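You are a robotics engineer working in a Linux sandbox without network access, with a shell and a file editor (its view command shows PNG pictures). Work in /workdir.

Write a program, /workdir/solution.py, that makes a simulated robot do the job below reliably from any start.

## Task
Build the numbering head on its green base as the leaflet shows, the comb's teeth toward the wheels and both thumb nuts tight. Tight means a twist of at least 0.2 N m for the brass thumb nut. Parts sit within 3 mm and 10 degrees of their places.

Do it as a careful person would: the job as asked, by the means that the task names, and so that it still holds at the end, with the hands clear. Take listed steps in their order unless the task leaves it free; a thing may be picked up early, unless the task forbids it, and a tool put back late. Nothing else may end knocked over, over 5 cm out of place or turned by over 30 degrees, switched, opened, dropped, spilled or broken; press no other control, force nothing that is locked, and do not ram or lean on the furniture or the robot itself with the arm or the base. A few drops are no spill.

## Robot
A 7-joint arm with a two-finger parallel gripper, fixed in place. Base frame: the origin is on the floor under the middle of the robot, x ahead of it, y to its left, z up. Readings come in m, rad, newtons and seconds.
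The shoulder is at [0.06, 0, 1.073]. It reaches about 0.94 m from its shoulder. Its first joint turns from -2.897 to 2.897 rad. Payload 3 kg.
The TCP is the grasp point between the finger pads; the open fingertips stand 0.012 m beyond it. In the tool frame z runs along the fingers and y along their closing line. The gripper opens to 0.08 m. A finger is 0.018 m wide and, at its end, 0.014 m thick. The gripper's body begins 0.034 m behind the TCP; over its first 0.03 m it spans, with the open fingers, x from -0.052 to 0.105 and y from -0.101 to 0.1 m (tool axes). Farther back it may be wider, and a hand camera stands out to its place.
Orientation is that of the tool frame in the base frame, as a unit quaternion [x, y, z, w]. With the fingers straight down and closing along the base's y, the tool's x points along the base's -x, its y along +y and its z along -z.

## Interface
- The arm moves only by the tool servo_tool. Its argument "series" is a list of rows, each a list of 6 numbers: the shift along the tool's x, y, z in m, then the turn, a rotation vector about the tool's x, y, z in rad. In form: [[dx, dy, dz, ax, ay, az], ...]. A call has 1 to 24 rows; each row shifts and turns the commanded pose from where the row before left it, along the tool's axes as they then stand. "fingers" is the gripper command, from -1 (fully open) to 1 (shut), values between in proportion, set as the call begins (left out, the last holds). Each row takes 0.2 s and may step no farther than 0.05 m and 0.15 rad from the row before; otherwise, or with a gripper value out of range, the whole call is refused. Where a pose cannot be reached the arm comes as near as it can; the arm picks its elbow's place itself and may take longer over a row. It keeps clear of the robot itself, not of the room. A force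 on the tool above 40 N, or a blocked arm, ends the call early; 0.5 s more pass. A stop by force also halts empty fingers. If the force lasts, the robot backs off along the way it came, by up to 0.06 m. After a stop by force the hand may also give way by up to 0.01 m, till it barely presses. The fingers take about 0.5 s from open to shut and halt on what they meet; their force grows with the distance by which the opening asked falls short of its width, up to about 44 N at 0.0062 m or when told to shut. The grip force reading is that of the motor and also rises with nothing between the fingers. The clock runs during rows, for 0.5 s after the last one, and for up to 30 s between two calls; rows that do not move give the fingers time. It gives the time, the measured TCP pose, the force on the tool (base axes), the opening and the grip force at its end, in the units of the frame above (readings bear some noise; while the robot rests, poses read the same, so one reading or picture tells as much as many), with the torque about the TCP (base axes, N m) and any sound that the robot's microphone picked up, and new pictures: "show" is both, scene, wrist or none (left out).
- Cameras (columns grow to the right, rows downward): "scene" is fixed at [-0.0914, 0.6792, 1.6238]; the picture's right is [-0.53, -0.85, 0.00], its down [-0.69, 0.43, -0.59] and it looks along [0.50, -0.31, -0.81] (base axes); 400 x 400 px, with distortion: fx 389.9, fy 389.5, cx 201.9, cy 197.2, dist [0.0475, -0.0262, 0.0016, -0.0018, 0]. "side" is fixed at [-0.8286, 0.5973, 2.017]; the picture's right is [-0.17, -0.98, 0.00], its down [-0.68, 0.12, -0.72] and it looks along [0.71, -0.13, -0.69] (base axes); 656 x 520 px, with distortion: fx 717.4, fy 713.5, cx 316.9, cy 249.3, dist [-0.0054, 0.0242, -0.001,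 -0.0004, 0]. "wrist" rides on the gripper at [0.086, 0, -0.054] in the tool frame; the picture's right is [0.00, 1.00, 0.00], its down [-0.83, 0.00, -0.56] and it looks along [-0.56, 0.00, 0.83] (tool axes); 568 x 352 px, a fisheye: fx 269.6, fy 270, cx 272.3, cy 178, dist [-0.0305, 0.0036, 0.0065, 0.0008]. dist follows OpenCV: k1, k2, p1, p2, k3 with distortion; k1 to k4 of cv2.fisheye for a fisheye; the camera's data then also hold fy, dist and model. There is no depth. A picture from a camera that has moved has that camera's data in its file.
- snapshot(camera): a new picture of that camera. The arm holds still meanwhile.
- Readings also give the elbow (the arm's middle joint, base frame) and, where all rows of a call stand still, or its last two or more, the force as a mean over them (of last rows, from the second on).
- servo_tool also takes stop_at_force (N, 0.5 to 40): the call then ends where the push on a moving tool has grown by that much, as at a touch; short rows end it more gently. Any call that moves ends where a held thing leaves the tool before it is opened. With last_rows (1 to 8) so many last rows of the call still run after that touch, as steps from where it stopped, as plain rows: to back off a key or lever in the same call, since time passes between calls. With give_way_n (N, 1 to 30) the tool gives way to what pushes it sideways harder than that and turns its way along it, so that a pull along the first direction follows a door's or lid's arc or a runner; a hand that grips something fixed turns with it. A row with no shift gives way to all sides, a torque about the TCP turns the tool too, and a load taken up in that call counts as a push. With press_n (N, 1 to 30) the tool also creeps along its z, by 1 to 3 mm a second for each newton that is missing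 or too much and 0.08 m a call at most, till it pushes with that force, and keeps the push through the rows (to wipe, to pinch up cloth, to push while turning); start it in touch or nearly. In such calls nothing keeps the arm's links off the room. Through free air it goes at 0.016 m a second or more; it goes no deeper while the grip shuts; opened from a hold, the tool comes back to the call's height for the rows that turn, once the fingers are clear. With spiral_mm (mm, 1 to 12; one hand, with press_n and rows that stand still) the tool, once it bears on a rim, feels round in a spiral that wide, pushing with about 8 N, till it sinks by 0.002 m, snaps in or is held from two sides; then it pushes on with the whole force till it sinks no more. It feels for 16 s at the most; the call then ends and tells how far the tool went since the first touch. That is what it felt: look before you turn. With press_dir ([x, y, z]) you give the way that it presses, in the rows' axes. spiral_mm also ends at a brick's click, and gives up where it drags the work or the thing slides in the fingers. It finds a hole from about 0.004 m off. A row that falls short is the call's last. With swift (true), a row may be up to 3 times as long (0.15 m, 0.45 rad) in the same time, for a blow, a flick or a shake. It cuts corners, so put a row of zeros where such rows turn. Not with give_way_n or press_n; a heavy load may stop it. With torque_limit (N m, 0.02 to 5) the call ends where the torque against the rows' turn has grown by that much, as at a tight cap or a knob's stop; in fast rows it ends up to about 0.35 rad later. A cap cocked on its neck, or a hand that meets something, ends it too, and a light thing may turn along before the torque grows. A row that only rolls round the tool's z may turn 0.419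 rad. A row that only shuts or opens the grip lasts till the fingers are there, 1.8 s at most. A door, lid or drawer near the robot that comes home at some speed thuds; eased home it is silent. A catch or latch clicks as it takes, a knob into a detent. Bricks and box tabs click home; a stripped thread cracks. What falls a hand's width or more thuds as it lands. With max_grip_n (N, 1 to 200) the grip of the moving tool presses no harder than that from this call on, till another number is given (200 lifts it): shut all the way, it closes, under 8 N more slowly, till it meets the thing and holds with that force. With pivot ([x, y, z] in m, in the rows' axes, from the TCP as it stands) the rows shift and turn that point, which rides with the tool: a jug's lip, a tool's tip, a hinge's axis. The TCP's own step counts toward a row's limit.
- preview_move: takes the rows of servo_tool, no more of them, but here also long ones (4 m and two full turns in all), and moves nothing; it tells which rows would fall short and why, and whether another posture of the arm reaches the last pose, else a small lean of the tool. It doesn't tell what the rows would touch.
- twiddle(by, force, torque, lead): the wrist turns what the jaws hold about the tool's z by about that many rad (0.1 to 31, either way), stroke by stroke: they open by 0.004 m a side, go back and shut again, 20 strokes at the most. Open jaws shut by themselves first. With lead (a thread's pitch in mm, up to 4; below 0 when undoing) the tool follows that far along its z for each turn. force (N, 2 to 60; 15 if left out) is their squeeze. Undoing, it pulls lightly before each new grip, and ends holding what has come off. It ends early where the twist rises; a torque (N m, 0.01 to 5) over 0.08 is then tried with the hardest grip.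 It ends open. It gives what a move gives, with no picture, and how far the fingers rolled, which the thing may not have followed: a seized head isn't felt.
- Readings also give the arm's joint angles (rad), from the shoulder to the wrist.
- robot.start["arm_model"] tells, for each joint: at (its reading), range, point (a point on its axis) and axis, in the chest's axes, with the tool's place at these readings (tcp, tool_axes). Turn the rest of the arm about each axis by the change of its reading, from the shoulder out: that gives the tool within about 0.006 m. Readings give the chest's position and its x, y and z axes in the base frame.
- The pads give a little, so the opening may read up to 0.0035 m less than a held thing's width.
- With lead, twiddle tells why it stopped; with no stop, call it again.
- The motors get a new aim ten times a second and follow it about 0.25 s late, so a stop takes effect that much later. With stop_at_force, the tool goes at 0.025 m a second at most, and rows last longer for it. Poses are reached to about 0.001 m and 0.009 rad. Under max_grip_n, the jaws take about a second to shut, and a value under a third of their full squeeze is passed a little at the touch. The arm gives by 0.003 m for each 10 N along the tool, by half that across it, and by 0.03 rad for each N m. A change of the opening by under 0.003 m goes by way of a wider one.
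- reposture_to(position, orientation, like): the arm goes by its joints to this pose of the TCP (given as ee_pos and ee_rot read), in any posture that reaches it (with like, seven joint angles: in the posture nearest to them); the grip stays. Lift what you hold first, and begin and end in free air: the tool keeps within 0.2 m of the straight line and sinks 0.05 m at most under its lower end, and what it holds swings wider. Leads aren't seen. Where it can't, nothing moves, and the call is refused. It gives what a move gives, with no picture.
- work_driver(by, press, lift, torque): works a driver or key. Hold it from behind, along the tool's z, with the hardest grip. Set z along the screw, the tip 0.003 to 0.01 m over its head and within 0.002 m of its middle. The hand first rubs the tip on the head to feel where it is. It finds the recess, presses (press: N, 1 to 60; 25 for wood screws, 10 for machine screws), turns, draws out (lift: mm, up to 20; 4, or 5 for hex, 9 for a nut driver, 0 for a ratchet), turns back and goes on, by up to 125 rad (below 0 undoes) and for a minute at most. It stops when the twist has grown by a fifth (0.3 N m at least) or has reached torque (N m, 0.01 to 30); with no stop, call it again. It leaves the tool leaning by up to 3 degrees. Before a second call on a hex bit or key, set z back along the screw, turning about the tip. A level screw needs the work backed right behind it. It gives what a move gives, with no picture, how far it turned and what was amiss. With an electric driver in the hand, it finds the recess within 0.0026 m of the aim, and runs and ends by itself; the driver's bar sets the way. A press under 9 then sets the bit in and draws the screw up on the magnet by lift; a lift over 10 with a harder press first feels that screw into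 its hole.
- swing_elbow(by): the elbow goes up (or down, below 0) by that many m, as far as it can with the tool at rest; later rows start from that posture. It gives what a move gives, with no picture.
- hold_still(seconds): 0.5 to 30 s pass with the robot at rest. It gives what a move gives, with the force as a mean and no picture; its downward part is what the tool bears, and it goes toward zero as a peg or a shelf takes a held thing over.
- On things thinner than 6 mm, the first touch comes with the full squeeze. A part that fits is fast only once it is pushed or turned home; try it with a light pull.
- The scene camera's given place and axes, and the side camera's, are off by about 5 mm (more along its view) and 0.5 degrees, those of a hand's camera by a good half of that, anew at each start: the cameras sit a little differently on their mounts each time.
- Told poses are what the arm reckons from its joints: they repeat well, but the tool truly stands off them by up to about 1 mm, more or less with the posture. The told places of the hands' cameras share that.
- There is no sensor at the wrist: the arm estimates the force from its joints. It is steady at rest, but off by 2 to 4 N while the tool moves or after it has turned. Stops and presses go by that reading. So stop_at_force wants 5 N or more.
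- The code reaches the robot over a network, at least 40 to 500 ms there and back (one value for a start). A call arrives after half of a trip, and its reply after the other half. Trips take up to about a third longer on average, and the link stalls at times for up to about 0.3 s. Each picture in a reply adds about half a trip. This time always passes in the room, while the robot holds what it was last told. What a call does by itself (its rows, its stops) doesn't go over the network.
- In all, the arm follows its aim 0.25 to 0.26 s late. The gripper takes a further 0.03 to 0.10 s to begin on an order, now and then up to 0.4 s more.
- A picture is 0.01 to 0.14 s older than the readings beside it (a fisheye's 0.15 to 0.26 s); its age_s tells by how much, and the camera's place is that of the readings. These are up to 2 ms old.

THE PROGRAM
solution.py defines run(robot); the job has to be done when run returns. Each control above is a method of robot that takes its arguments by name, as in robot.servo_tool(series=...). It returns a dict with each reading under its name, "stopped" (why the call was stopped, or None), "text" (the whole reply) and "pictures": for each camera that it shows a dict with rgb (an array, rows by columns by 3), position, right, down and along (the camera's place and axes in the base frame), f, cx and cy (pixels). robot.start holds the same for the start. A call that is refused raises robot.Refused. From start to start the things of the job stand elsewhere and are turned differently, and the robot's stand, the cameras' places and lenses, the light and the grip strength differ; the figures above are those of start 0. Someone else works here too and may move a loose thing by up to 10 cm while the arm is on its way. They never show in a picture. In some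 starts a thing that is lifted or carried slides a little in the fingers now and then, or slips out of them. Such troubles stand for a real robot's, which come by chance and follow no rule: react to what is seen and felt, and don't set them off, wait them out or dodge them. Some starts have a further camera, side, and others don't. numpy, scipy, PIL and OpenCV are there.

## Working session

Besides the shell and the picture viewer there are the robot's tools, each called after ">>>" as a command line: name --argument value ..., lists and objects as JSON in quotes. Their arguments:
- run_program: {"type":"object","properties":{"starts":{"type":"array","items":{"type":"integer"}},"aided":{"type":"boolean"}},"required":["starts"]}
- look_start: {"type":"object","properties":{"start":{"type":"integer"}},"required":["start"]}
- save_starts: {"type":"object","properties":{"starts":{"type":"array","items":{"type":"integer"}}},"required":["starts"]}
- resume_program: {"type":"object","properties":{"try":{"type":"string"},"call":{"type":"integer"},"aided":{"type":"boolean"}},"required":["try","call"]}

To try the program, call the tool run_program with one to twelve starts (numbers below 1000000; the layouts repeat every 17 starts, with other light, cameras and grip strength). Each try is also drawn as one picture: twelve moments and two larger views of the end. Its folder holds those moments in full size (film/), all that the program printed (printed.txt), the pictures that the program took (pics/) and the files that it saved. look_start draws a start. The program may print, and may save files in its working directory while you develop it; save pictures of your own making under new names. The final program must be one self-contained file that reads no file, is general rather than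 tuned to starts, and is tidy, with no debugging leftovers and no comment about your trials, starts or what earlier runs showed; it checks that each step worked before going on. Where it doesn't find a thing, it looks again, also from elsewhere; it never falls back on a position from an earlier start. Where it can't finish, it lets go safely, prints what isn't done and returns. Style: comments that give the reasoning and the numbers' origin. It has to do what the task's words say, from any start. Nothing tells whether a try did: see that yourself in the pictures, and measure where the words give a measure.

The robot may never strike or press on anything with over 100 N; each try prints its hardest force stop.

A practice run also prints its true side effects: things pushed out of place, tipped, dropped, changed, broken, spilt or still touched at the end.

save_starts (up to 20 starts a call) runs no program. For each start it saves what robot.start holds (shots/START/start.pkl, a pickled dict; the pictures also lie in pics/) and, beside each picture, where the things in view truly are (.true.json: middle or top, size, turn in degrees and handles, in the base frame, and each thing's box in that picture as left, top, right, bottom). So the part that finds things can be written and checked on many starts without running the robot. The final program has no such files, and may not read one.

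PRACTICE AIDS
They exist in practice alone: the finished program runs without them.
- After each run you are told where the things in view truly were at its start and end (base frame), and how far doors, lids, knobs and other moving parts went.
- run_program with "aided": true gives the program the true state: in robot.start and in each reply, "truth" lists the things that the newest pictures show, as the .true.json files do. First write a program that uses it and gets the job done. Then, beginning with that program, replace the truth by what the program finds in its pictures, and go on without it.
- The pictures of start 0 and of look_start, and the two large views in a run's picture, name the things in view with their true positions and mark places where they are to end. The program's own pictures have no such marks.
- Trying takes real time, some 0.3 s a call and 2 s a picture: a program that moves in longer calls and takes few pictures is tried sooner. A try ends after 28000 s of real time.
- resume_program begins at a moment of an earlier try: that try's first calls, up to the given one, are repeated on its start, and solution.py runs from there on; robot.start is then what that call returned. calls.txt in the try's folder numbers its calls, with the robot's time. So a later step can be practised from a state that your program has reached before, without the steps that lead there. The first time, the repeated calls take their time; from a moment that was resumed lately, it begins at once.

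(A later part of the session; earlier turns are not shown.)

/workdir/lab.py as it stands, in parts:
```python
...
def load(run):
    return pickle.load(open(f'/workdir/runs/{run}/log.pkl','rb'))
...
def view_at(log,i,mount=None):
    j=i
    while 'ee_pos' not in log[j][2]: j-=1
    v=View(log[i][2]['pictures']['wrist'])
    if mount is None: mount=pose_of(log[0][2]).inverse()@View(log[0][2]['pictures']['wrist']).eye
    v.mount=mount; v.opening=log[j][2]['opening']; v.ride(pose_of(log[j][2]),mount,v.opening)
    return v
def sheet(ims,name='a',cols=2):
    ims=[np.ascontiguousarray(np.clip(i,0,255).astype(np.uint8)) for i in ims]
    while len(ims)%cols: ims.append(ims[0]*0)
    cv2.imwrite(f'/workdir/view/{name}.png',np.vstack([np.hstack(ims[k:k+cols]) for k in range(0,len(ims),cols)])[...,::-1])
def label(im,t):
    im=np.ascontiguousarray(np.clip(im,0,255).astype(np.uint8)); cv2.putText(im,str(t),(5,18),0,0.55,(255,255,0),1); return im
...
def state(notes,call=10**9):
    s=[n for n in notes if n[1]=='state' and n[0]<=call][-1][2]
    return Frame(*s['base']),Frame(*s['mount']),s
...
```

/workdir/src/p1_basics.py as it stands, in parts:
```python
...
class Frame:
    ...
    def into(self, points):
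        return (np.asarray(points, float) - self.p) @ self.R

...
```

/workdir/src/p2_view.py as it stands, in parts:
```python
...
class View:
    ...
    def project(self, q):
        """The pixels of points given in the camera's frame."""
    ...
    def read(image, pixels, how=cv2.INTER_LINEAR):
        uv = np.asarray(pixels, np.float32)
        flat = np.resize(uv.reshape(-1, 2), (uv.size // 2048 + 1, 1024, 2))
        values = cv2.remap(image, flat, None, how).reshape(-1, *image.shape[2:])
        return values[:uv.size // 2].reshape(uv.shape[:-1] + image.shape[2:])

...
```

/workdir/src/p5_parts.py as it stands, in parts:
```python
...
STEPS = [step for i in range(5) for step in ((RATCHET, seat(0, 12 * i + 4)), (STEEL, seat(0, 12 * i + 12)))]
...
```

```bash
cd /workdir; for s in 107 111 115 116 118 119 123 129; do echo == $s; grep -e '^STEP' -e '^drop' -e '^landed' -e TROUBLE -e nothing -e sound runs/017_start$s/dev.txt | sed 's/call [0-9]*//' | tr '\n' ' ' | sed 's/STEP/\n/g' | cut -c1-200; echo; done
```

```text
== 107

 sleeve  drop at [-42.61  -0.16 184.39] share 0.97 landed [ 33.19 -75.25 -20.6 ] tilt 90 moved 104 
 comb  TROUBLE it is no longer where it was nothing new 
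 top plate  drop at [-223.52  -89.45   63.02] share 0.16 nothing new 
 thumb nut  drop at [-195.95   -4.81  119.01] share 0.65 landed [-196.12   -3.77  -10.6 ] tilt 0 moved 1 
 black ratchet  drop at [-210.47   91.63   79.23] share 0.20 nothing new 
 steel wheel  drop at [115.31  46.49 114.87] share 0.56 landed [115.58  45.9  -25.6 ] tilt 0 moved 1 
 brass wheel  drop at [271.96  36.35  76.57] share 0.16 nothing new 
 black ratchet  drop at [-11.26   7.38 112.67] share 0.91 

== 111

 sleeve  drop at [ 150.92 -119.14  142.31] share 0.22 landed [ 160.16 -103.91    5.44] tilt 0 moved 16 
 comb  drop at [ -7.88 -97.37 114.62] share 0.21 landed [-31.54 -78.23  -0.56] tilt 66 moved 28 
 top plate  drop at [-175.05  -91.24   83.73] share 0.25 nothing new 
 thumb nut  drop at [-126.66   -3.94  118.8 ] share 0.83 landed [-126.48   -3.52  -22.56] tilt 0 moved 1 
 black ratchet  drop at [-102.57   92.55  113.  ] share 0.61 landed [-102.67   91.3   -15.56] tilt 0 moved 1 
 steel wheel  drop at [144.17 127.56 105.62] share 0.30 nothing new 
 brass wheel  drop at [157.58  53.3  115.45] share 0.50 landed [155.52  50.23   2.44] tilt 4 moved 4 
 black ratchet  drop at [-207.51  139.41  113.69] share 0.39 landed [-220.88  138.38  -15.56] tilt 180 moved 13 
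 steel wheel  drop at [162.06 110.51 115.45] share 0.44 landed [153.23 118.81  -5.56] tilt 29 moved 12 
 thumb nut  drop at [-169.98  -71.5   119.18] share 0.51 landed [-114.39  -31.06  -22.56] tilt 0 moved 69 
 black ratchet  drop at [-133.84  178.26   82.7 ] share 0.21 nothing new 

== 115

 sleeve  drop at [ 44.55  39.05 184.37] share 0.66 landed [ 44.55 221.43 -19.94] tilt 90 moved 185 
 comb  drop at [ 41.31   1.12 178.41] share 0.99 landed [120.86 -83.7  -18.94] tilt 90 moved 114 
 top plate  drop at [-49.75  -7.89 111.96] share 0.83 landed [-52.59 -38.51  -1.94] tilt 180 moved 31 
 thumb nut  drop at [-59.58  27.33 119.38] share 0.84 landed [-59.24  25.81   3.06] tilt 7 moved 1 
 black ratchet  drop at [-38.2   35.03 112.93] share 0.83 landed [-13.51  79.04 -26.94] tilt 0 moved 51 
 steel wheel  drop at [229.65 132.79  37.75] share 0.06 nothing new 
 brass wheel  drop at [  2.5    0.15 114.9 ] share 0.97 landed [0.27 0.61 5.06] tilt 0 moved 3 
 black ratchet  drop at [-72.17  45.57 112.97] share 0.77 landed [-132.45  111.04  -26.94] tilt 0 moved 89 
 steel wheel  drop at [ 28.25   9.55 115.09] share 0.88 landed [22.79 24.76  6.06] tilt 155 moved 17 
 thumb nut  drop at [-168.43   29.98  119.09] share 0.85 landed [-374.87   83.8   -21.94] tilt 180 moved 213 
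 black ratchet  drop at [-93.11  58.08 113.03] share 0.63 landed [-92.62  58.89 -26.94] tilt 0 moved 1 

== 116

 sleeve  drop at [  63.12 -144.31  126.29] share 0.19 landed [102.41 -93.54 -20.64] tilt 90 moved 62 
 comb  drop at [ 61.8   -8.31 184.95] share 0.87 landed [ 63.49 -73.07  -6.64] tilt 112 moved 64 
 top plate  drop at [-88.65 -26.94 112.64] share 0.72 landed [-94.23 -31.52 -26.64] tilt 0 moved 7 
 thumb nut  drop at [-398.73   38.83    8.63] share 0.02 nothing new 
 black ratchet  drop at [-12.76   7.77 113.5 ] share 0.92 landed [-57.61 104.28 -27.64] tilt 180 moved 107 
 steel wheel  drop at [155.25 128.51  54.73] share 0.13 nothing new 
 brass wheel  drop at [191.79  54.03 115.5 ] share 0.41 landed [203.37  52.94 -13.64] tilt 0 moved 12 
 black ratchet  drop at [-238.73   90.96  112.63] share 0.33 landed [-238.61   88.54  -15.64] tilt 0 moved 3 
 steel wheel  drop at [178.43 107.59 114.9 ] share 0.42 landed [175.73 105.95  -6.64] tilt 178 moved 3 
 thumb nut  drop at [ 36.4  -19.26 120.16] share 0.90 landed [ 22.46 -51.9    1.36] tilt 160 moved 35 
 black ratchet  drop at [-328.41   94.65   81.23] share 0.16 nothing new 

== 118

 sleeve  drop at [269.45 -47.81 148.62] share 0.19 landed [ 248.64 -109.72  -20.54] tilt 90 moved 64 
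 comb  drop at [ 334.55 -137.57  128.43] share 0.14 landed [ 421.36 -205.54  -19.54] tilt 90 moved 108 
 top plate  TROUBLE no grip on it is within reach and clear of other things nothing new 
 thumb nut  drop at [-33.49 134.39  34.51] share 0.13 nothing new 
 black ratchet  drop at [-218.49  127.65  112.91] share 0.28 nothing new 
 steel wheel  drop at [168.06 106.43  28.12] share 0.05 nothing new 
 brass wheel  drop at [248.32  49.69 105.99] share 0.25 nothing new 
 black ratchet  drop at [-282.17  119.09   24.91] share 0.04 nothing new 
 steel wheel  drop at [177.75  89.36 115.03] share 0.44 landed [190.27  85.33  -6.54] tilt 176 moved 13 
 thumb nut  drop at [-321.99  202.12   77.4 ] share 0.14 nothing new 
 black ratchet  drop at [-77.98  24.26 112.8 ] share 0.72 landed [-157.51   25.24  -27.54] tilt 180 moved 80 

== 119

 sleeve  drop at [ 14.46  96.26 163.82] share 0.41 landed [ 74.11  94.31 -21.36] tilt 90 moved 60 
 comb  drop at [ 219.81 -197.33  194.16] share 0.39 landed [ 301.52 -154.9   -20.36] tilt 90 moved 91 
 top plate  drop at [ -2.    -1.35 114.42] share 0.96 landed [ -1.31 -45.12  -3.36] tilt 180 moved 44 
 thumb nut  drop at [-213.57  156.97  118.8 ] share 0.43 

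== 123

 sleeve  drop at [ 67.61  46.75 184.92] share 0.74 landed [128.96 111.49 -20.29] tilt 90 moved 87 
 comb  drop at [ 44.82 -66.13 185.3 ] share 0.69 landed [  55.3  -124.64  -13.29] tilt 90 moved 59 
 top plate  drop at [-152.04  -63.13  113.67] share 0.46 landed [-134.9  -104.04  -22.29] tilt 14 moved 44 
 thumb nut  TROUBLE the fingers met something on the way down nothing new 
 black ratchet  drop at [-213.19  132.1    67.88] share 0.16 landed [-183.58  107.41  -15.29] tilt 0 moved 39 
 steel wheel  drop at [107.21  15.18 114.33] share 0.61 landed [107.7   15.33 -25.29] tilt 0 moved 1 
 brass wheel  drop at [191.03 -57.17 114.75] share 0.38 landed [188.97 -58.95  -9.29] tilt 15 moved 3 
 black ratchet  drop at [-83.15  33.1  112.55] share 0.75 landed [-123.51   55.76  -27.29] tilt 180 moved 46 
 steel wheel  drop at [155.15 -34.02  41.98] share 0.10 nothing new 
 thumb nut  drop at [ -7.51 148.88  81.36] share 0.29 landed [ -7.49 149.04 -22.29] tilt 0 moved 0 
 black ratchet  drop at [-190.64   72.52   79.03] share 0.22 nothing new 

== 129

 sleeve  drop at [108.52 -69.94 158.63] share 0.31 landed [ 152.94 -127.53  -20.18] tilt 90 moved 70 
 comb  drop at [ 73.54 -49.34 190.56] share 0.82 landed [106.8  -53.39 -13.18] tilt 90 moved 33 
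 top plate  drop at [-79.15 -34.65 111.25] share 0.69 landed [-88.4  -34.05  -7.18] tilt 19 moved 9 
 thumb nut  drop at [-197.33   29.84  119.83] share 0.58 landed [-197.45   30.75  -22.18] tilt 0 moved 1 
 black ratchet  drop at [-15.91  39.42 112.57] share 0.82 landed [-16.45  39.66  -3.18] tilt 0 moved 1 
 steel wheel  drop at [ 24.74  17.25 115.13] share 0.90 
```

```bash
cd /workdir && cat > d0.py <<'E'
exec(open('/workdir/lab.py').read())
KINDS={k.name:k for k,_ in STEPS}
DROPS=[f'017_start{s}' for s in (107,111,115,116,118,119,123,129)]
def samples():
    for run in DROPS:
        log,notes=load(run)
        for n in notes:
            if n[1]=='drop' and n[3]:
                B,M,s=state(notes,n[4]); idx=[i for i in range(n[4],n[0]+1) if log[i][0]=='snapshot']
                yield dict(run=run,kind=KINDS[n[2]],t=n[3],call=n[4],origin=n[5],fell=n[6],B=B,M=M,s=s,log=log,idx=idx)
def crop(v,c,half=45,zoom=2):
    p=v.project(v.eye.into(c)); M=np.float32([[zoom,0,(half-p[0])*zoom],[0,zoom,(half-p[1])*zoom]])
    return cv2.warpAffine(v.rgb,M,(int(2*half*zoom),)*2,flags=cv2.INTER_CUBIC)
E
cat > d1.py <<'E'
exec(open('/workdir/d0.py').read())
ims=[]
for i,S in enumerate(samples()):
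    v=view_at(S['log'],S['idx'][4],S['M'])
    ims.append(label(crop(v,S['t']['centre'],70,1.2),f"{i} {S['run'][-3:]} t{S['t']['tilt']}"))
sheet(ims,'a',9); print(len(ims))
E
python3 d1.py
```

```text
49
```

View /workdir/view/a.png

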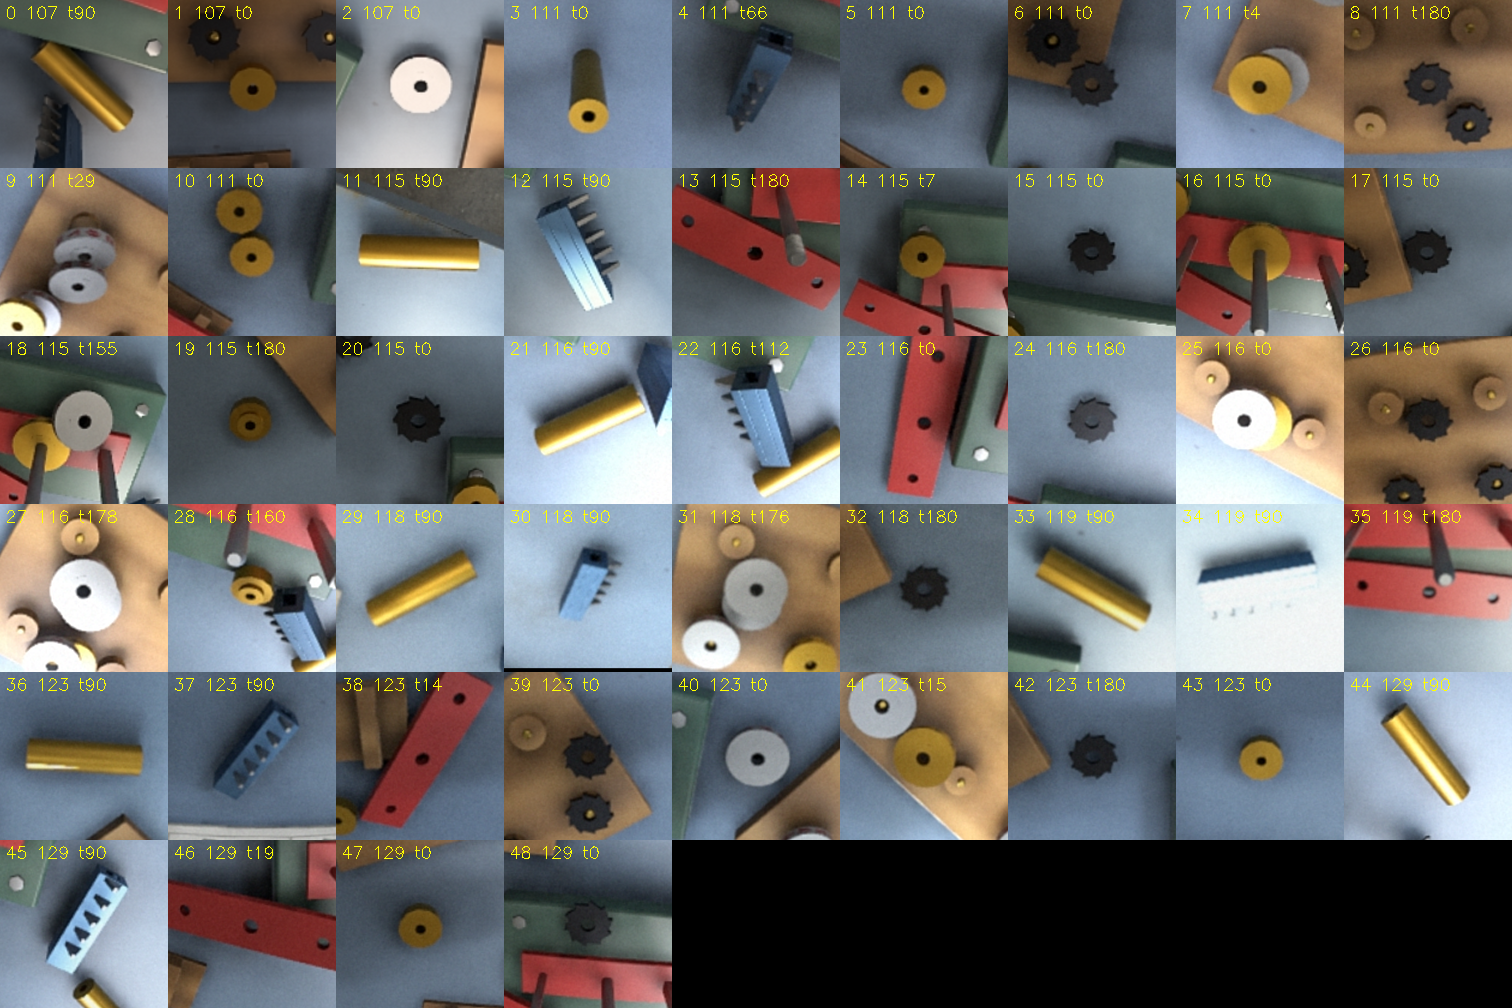

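```bash
cd /workdir && ls && wc -l src/* dev/* && cat src/p1* src/p2* src/p3*
```

```text
bak
build.py
c1.py
c2.py
c3.py
c4.py
c5.py
cal9.pkl
cal_avg.pkl
cal_cam.pkl
cal_mix.pkl
cal_tcp.pkl
cal_x.pkl
d0.py
d1.py
dev
e1.py
e10.py
e11.py
e12.py
e13.py
e14.py
e15.py
e16.py
e17.py
e18.py
e19.py
e2.py
e3.py
e4.py
e5.py
e6.py
e7.py
e8.py
e9.py
geo.py
lab.py
lay.py
m1.py
m2.py
m2b.py
m3.py
m4.py
m5.py
o0.txt
o1.txt
o2.txt
o3.txt
pics
rows.pkl
runs
sheet.py
shots
solution.py
src
start0
t_base.py
v1.py
view
  104 src/p1_basics.py
  108 src/p2_view.py
  127 src/p3_shape.py
  100 src/p4_arm.py
  100 src/p5_parts.py
  146 src/p6_finding.py
  130 src/p7_bench.py
  101 src/p8_eyes.py
  415 src/p9_job.py
   41 dev/arm0.py
   74 dev/rec.py
   22 dev/resume.py
   26 dev/t1.py
   36 dev/t2.py
   42 dev/t3.py
   22 dev/t4.py
   31 dev/t5.py
   24 dev/t6.py
   17 dev/t7.py
   41 dev/t8.py
 1707 total
import copy
import itertools

import cv2
import numpy as np
from scipy.spatial.transform import Rotation

MM = 0.001
UP = np.array([0.0, 0.0, 1.0])
STILL = [0.0] * 6
FAINT = 4.0  # grey levels per pixel: a slope of this size counts as half an edge
ARM_ERROR = 0.5 * MM    # the spread of the tool's true place about the told one, from posture to posture
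RELEASE = 12 * MM   # how much wider than a part the fingers open to let it go
# Where to aim, one after the other, when a part misses its post: the tips' chamfers catch 1.5 mm.
NUDGES = 1.4 * MM * np.array([(0, 0, 0), (1, 0, 0), (-1, 0, 0), (0, 1, 0), (0, -1, 0), (1, 1, 0), (-1, -1, 0), (1, -1, 0), (-1, 1, 0)])


class Trouble(Exception):
    """A step did not work."""


def first(pair):
    return pair[0]


def unit(v):
    v = np.asarray(v, float)
    return v / np.maximum(np.linalg.norm(v, axis=-1, keepdims=True), 1e-12)


def turn(vector):
    return Rotation.from_rotvec(vector).as_matrix()


def turn_z(angle):
    c, s = np.cos(angle), np.sin(angle)
    return np.array([[c, -s, 0], [s, c, 0], [0, 0, 1.0]])


def rotvec(R):
    return Rotation.from_matrix(R).as_rotvec()


def wrap(angle):
    return (angle + np.pi) % (2 * np.pi) - np.pi


def bearing(v):
    return float(np.arctan2(v[1], v[0]))


def heading(angle):
    return np.array([np.cos(angle), np.sin(angle), 0.0])


def flat_distance(a, b):
    return float(np.hypot(a[0] - b[0], a[1] - b[1]))


def at_height(p, z):
    return np.array([p[0], p[1], z])


def swing(a, b):
    """The rotation vector of the shortest turn from direction a to direction b."""
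    axis = np.cross(a, b)
    return unit(axis) * np.arctan2(np.linalg.norm(axis), np.dot(a, b))


def tool_axes(yaw, pitch=0.0):
    """Fingers down with the camera looking toward yaw; a positive pitch raises the camera."""
    return turn_z(yaw) @ np.diag([-1.0, 1.0, -1.0]) @ turn([0, pitch, 0])


class Frame:
    """A rigid placement: origin p, and axes as the columns of R."""

    def __init__(self, p=(0, 0, 0), R=np.eye(3)):
        self.p, self.R = np.array(p, float), np.array(R, float)

    def __matmul__(self, other):
        return Frame(self.p + self.R @ other.p, self.R @ other.R)

    def inverse(self):
        return Frame(-self.R.T @ self.p, self.R.T)

    def out(self, points):
        return np.asarray(points, float) @ self.R.T + self.p

    def into(self, points):
        return (np.asarray(points, float) - self.p) @ self.R

    def moved(self, shift):
        return Frame(self.p + shift, self.R)

    def raised(self, height):
        return self.moved(height * UP)

    def spun(self, angle):
        return Frame(self.p, self.R @ turn_z(angle))

    def nudged(self, d):
        """Shifted by d[:3] and turned by d[3:], both in its own axes."""
        return self @ Frame(d[:3], turn(d[3:6]))


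def hand_boxes(opening):
    """The hand as boxes (low corner, high corner) in the tool frame: fingers, body, camera.

    The spans are the maker's; touching a table at a slant shows that the outer corners are set back."""
    h = opening / 2 / MM
    fingers = [[(-9.5, h, -6), (9.5, h + 14, 12)], [(-11, h + 2, -34), (11, h + 26, -5)]]
    fingers += [[(lo[0], -hi[1], lo[2]), (hi[0], -lo[1], hi[2])] for lo, hi in fingers]
    body = [[(-43, -91, -200), (30, 91, -34)], [(-52, -101, -200), (30, 101, -42)]]
    camera = [[(30, -35, -200), (78, 35, -34)], [(30, -35, -200), (106, 35, -48)]]
    return MM * np.array(fingers + body + camera)


def distance_to_box(box, origin, rays):
    """How far each ray runs before it enters the box; infinite where it misses."""
    planes = np.array([(corner - origin) / (rays + 1e-9) for corner in box])
    near, far = planes.min(0).max(-1), planes.max(0).min(-1)
    return np.where((near < far) & (far > 0), near, np.inf)


class View:
    """A picture, its lens, and the camera's frame (axes: right, down, along)."""

    def __init__(self, picture):
        self.rgb = np.asarray(picture["rgb"], np.float32)
        axes = np.array([picture[k] for k in ("right", "down", "along")], float).T
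        self.eye = Frame(picture["position"], Rotation.from_matrix(axes).as_matrix())
        self.focal = np.array([picture["f"], picture.get("fy", picture["f"])])
        self.centre = np.array([picture["cx"], picture["cy"]])
        self.dist = np.r_[picture.get("dist", []), np.zeros(5)][:5]
        self.fisheye = picture.get("model") == "fisheye"
        # How far each pixel sees before something known is in the way.
        self.depth = np.zeros(self.rgb.shape[:2], np.float32)
        self.depth[2:-2, 2:-2] = 10
        # Blur mixes light, not pixel values, so edges are placed truly only with gamma undone.
        light = cv2.GaussianBlur((self.rgb / 255) ** 2.2, (0, 0), 0.6)
        self.slopes = [cv2.Scharr(light, -1, dx, 1 - dx) / 32 for dx in (1, 0)]
        self.faint = FAINT * 2.2 / 255 * (cv2.GaussianBlur(light.mean(2), (0, 0), 1.5) + 0.003) ** (1.2 / 2.2)

    def project(self, q):
        """The pixels of points given in the camera's frame."""
        k = self.dist
        if self.fisheye:
            r = np.maximum(np.hypot(q[..., 0], q[..., 1]), 1e-9)
            a = np.minimum(np.arctan2(r, q[..., 2]), 1.5)
            bent = a * np.polyval([k[3], k[2], k[1], k[0], 1], a * a)
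            return q[..., :2] * (bent / r)[..., None] * self.focal + self.centre
        x, y = (np.clip(q[..., i] / np.maximum(q[..., 2], 1e-6), -1.2, 1.2) for i in (0, 1))
        r2 = x * x + y * y
        s = np.polyval([k[4], k[1], k[0], 1], r2)
        xy = np.stack([x * s + 2 * k[2] * x * y + k[3] * (r2 + 2 * x * x),
                       y * s + 2 * k[3] * x * y + k[2] * (r2 + 2 * y * y)], -1)
        return xy * self.focal + self.centre

    def rays(self, pixels):
        """The directions, in its own frame, in which the fisheye sees these pixels."""
        xy = (np.asarray(pixels, float) - self.centre) / self.focal
        k, bent = self.dist, np.linalg.norm(xy, axis=-1, keepdims=True)
        a = bent
        for _ in range(6):
            a = bent / np.polyval([k[3], k[2], k[1], k[0], 1], a * a)
        return np.concatenate([unit(xy) * np.sin(a), np.cos(a)], -1)

    def ride(self, tool, mount, opening):
        """Puts the camera on the hand, and notes what the hand and the lens's dark rim hide."""
        self.tool, self.eye = tool, tool @ mount
        height, width = self.depth.shape
        rays = self.rays(np.dstack(np.meshgrid(np.arange(0.5, width, 2), np.arange(0.5, height, 2))))
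        depth = np.where(rays[..., 2] > 0.49, 10.0, 0.0)
        for box in hand_boxes(opening)[:-2]:
            depth = np.minimum(depth, distance_to_box(box + [[-MM], [MM]], mount.p, rays @ mount.R.T))
        depth = cv2.resize(depth.astype(np.float32), (width, height), interpolation=cv2.INTER_NEAREST)
        self.depth = np.minimum(self.depth, cv2.erode(depth, np.ones((3, 3))))
        return self

    def behind(self, parts):
        """The same view, without what these parts hide."""
        view = copy.copy(self)
        for part in parts:
            q = self.eye.into(part.points)
            hull = cv2.convexHull(np.int32(np.round(self.project(q))))
            covered = cv2.dilate(cv2.fillConvexPoly(np.zeros(self.depth.shape, np.uint8), hull, 1), np.ones((7, 7)))
            view.depth = np.where(covered, np.minimum(view.depth, np.linalg.norm(q, axis=1).min()), view.depth).astype(np.float32)
        return view

    @staticmethod
    def read(image, pixels, how=cv2.INTER_LINEAR):
        uv = np.asarray(pixels, np.float32)
        flat = np.resize(uv.reshape(-1, 2), (uv.size // 2048 + 1, 1024, 2))
        values = cv2.remap(image, flat, None, how).reshape(-1, *image.shape[2:])
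        return values[:uv.size // 2].reshape(uv.shape[:-1] + image.shape[2:])

    def locate(self, q):
        """The pixels of points in the camera's frame, and whether the camera can see them."""
        pixels = self.project(q)
        return pixels, np.linalg.norm(q, axis=-1) < self.read(self.depth, pixels, cv2.INTER_NEAREST)

    def colours(self, points):
        pixels, seen = self.locate(self.eye.into(points))
        return self.read(self.rgb, pixels), seen

    def edge(self, pixels, normals, how=cv2.INTER_LINEAR):
        """The slope across these normals, and how clearly (-1 to 1) an edge runs that way."""
        gx, gy = (self.read(s, pixels, how) for s in self.slopes)
        across = ((gx * normals[..., :1] + gy * normals[..., 1:]) ** 2).sum(-1)
        whole = (gx * gx + gy * gy).sum(-1)
        return np.sqrt(across), (2 * across - whole) / (whole + self.read(self.faint, pixels) ** 2 + 1e-12)


def polygon(radius, sides=32, x=0.0, y=0.0, start=0.0):
    angles = start + np.arange(sides) * 2 * np.pi / sides
    return np.c_[x + radius * np.cos(angles), y + radius * np.sin(angles)]


def rectangle(half_x, half_y, x=0.0):
    return np.array([(1, 1), (-1, 1), (-1, -1), (1, -1)]) * (half_x, half_y) + (x, 0)


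class Shape:
    """Points along a thing's edges, each with its direction and the two faces that meet there.

    Measures are given in mm, from the middle of the top face."""

    def __init__(self, behind=None):
        self.rows = np.zeros((0, 13))
        self.behind = behind    # a box that may hide some of the points

    @property
    def points(self):
        return self.rows[:, :3]

    def line(self, a, b, face, other, smooth=False):
        n = max(1, round(np.linalg.norm(b - a) / 2.5))
        points = a + np.outer((np.arange(n) + 0.5) / n, b - a)
        rest = np.tile(np.r_[unit(b - a), face, other, smooth], (n, 1))
        self.rows = np.r_[self.rows, np.c_[points * MM, rest]]

    def rim(self, corners, z=0.0):
        for a, b in zip(corners, np.roll(corners, -1, 0)):
            self.line(at_height(a, z), at_height(b, z), UP, UP)
        return self

    def prism(self, corners, top, bottom, ends=True):
        """Sides with many corners count as round: only their outline shows."""
        corners = np.c_[corners, np.zeros(len(corners))]
        for before, a, b in zip(np.roll(corners, 1, 0), corners, np.roll(corners, -1, 0)):
            side = np.cross(unit(b - a), UP)
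            self.line(a + UP * top, a + UP * bottom, np.cross(unit(a - before), UP), side, len(corners) > 4)
            if ends:
                self.line(a + UP * top, b + UP * top, UP, side)
                self.line(a + UP * bottom, b + UP * bottom, -UP, side)
        return self

    def facing(self, eye):
        """The points and directions of the edges that are turned toward an eye at this place."""
        points, tangents, face, other = (self.rows[:, i:i + 3] for i in (0, 3, 6, 9))
        a, b = (((eye - points) * normal).sum(1) > 0 for normal in (face, other))
        shown = np.where(self.rows[:, 12] > 0, a ^ b, a | b)
        if self.behind is not None:
            shown &= distance_to_box(self.behind, eye, points - eye) > 1
        return points[shown], tangents[shown]


def draw(shape, view, frame):
    """For a shape placed in the camera's frame: its visible points, their pixels and normals."""
    points, tangents = shape.facing(frame.inverse().p)
    pixels, seen = view.locate(frame.out(points))
    way = unit(view.project(frame.out(points + 1e-4 * tangents)) - pixels)
    return points[seen], pixels[seen], way[seen, ::-1] * (1, -1)


def match(view, pixels, normals, reach):
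    """How far along its normal each pixel is from the likeliest edge, and how clear that edge is."""
    steps = np.arange(-reach - 0.5, reach + 0.6, 0.5)
    slope, clear = view.edge(pixels[:, None] + normals[:, None] * steps[:, None], normals[:, None], cv2.INTER_CUBIC)
    before, middle, after = slope[:, :-2], slope[:, 1:-1], slope[:, 2:]
    clear = np.where((middle >= before) & (middle > after), clear[:, 1:-1], 0)
    best = np.arange(len(pixels)), np.argmax(clear * np.exp(-0.5 * (steps[1:-1] / reach) ** 2), 1)
    bend = np.minimum(before - 2 * middle + after, -1e-9)[best]
    return steps[1:-1][best[1]] + np.clip(0.25 * (before - after)[best] / bend, -0.5, 0.5), np.maximum(clear[best], 0)


def slide(view, pixels, normals, reach):
    """The shift, within reach, that lays a whole outline best on the picture's edges."""
    steps = np.arange(-reach, reach + 1)
    shifts = np.dstack(np.meshgrid(steps, steps)).reshape(-1, 2)
    clear = view.edge(pixels + shifts[:, None], normals)[1].sum(1)
    return shifts[np.argmax(clear * (1 - 0.1 * (shifts ** 2).sum(1) / reach ** 2))]


def solve(shape, views, seen_as, sigma, reaches):
    """Fits the numbers x, of spread sigma, so that seen_as(x, i) lays the shape on the edges of view i."""
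    sigma = np.asarray(sigma, float)
    x, free = np.zeros(len(sigma)), np.flatnonzero(sigma)
    for reach in reaches:
        slopes, misses, weights = [], [], []
        for i, view in enumerate(views):
            points, pixels, normals = draw(shape, view, seen_as(x, i))
            shift = slide(view, pixels, normals, reach) if reach > 3 else np.zeros(2)
            miss, weight = match(view, pixels + shift, normals, min(reach, 3))
            moved = [view.project(seen_as(x + 0.01 * d, i).out(points)) for d in np.diag(sigma)[free]]
            slopes.append(((np.array(moved) - pixels) * normals).sum(2).T / 0.01)
            misses.append(miss + normals @ shift)
            weights.append(weight ** 2)
        J, miss, weight = map(np.concatenate, (slopes, misses, weights))
        step = np.zeros(len(free))
        for scale in np.geomspace(reach, 0.25 * min(reach, 4), 8):
            # Neighbouring points err alike, so each counts as good to 1 pixel only.
            w = weight / (1 + ((miss - J @ step) / scale) ** 2)
            step = np.linalg.solve(J.T @ (J * w[:, None]) + np.eye(len(free)), J.T @ (w * miss) - x[free] / sigma[free])
        x[free] += step * sigma[free]
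    return x


def borne_out(shape, view, frame):
    """For each visible point of a placed shape: how well (0 to 1) an edge in the picture lies there."""
    miss, clear = match(view, *draw(shape, view, view.eye.inverse() @ frame)[1:], 1.5)
    return clear * np.exp(-0.5 * (miss / 0.7) ** 2)


def support(shape, views, frames):
    """The share of a shape's visible edges that the pictures bear out, with one placement for each."""
    found = np.concatenate([borne_out(shape, view, frame) for view, frame in zip(views, frames)])
    return float(found.sum() / max(len(found), 30))


def fit(shape, views, frame, sigma, reaches=(4, 3, 2, 1.5, 1.5)):
    """Fits a shape's pose from a guess with this spread, and gives its support and the pose."""
    def placed(x, i):
        return frame.nudged(x).moved(x[6 + 3 * i:9 + 3 * i])

    slack = [ARM_ERROR * (len(views) > 1)] * 3 * len(views)
    x = solve(shape, views, lambda x, i: views[i].eye.inverse() @ placed(x, i), list(sigma) + slack, reaches)
    return support(shape, views, [placed(x, i) for i in range(len(views))]), frame.nudged(x)
```

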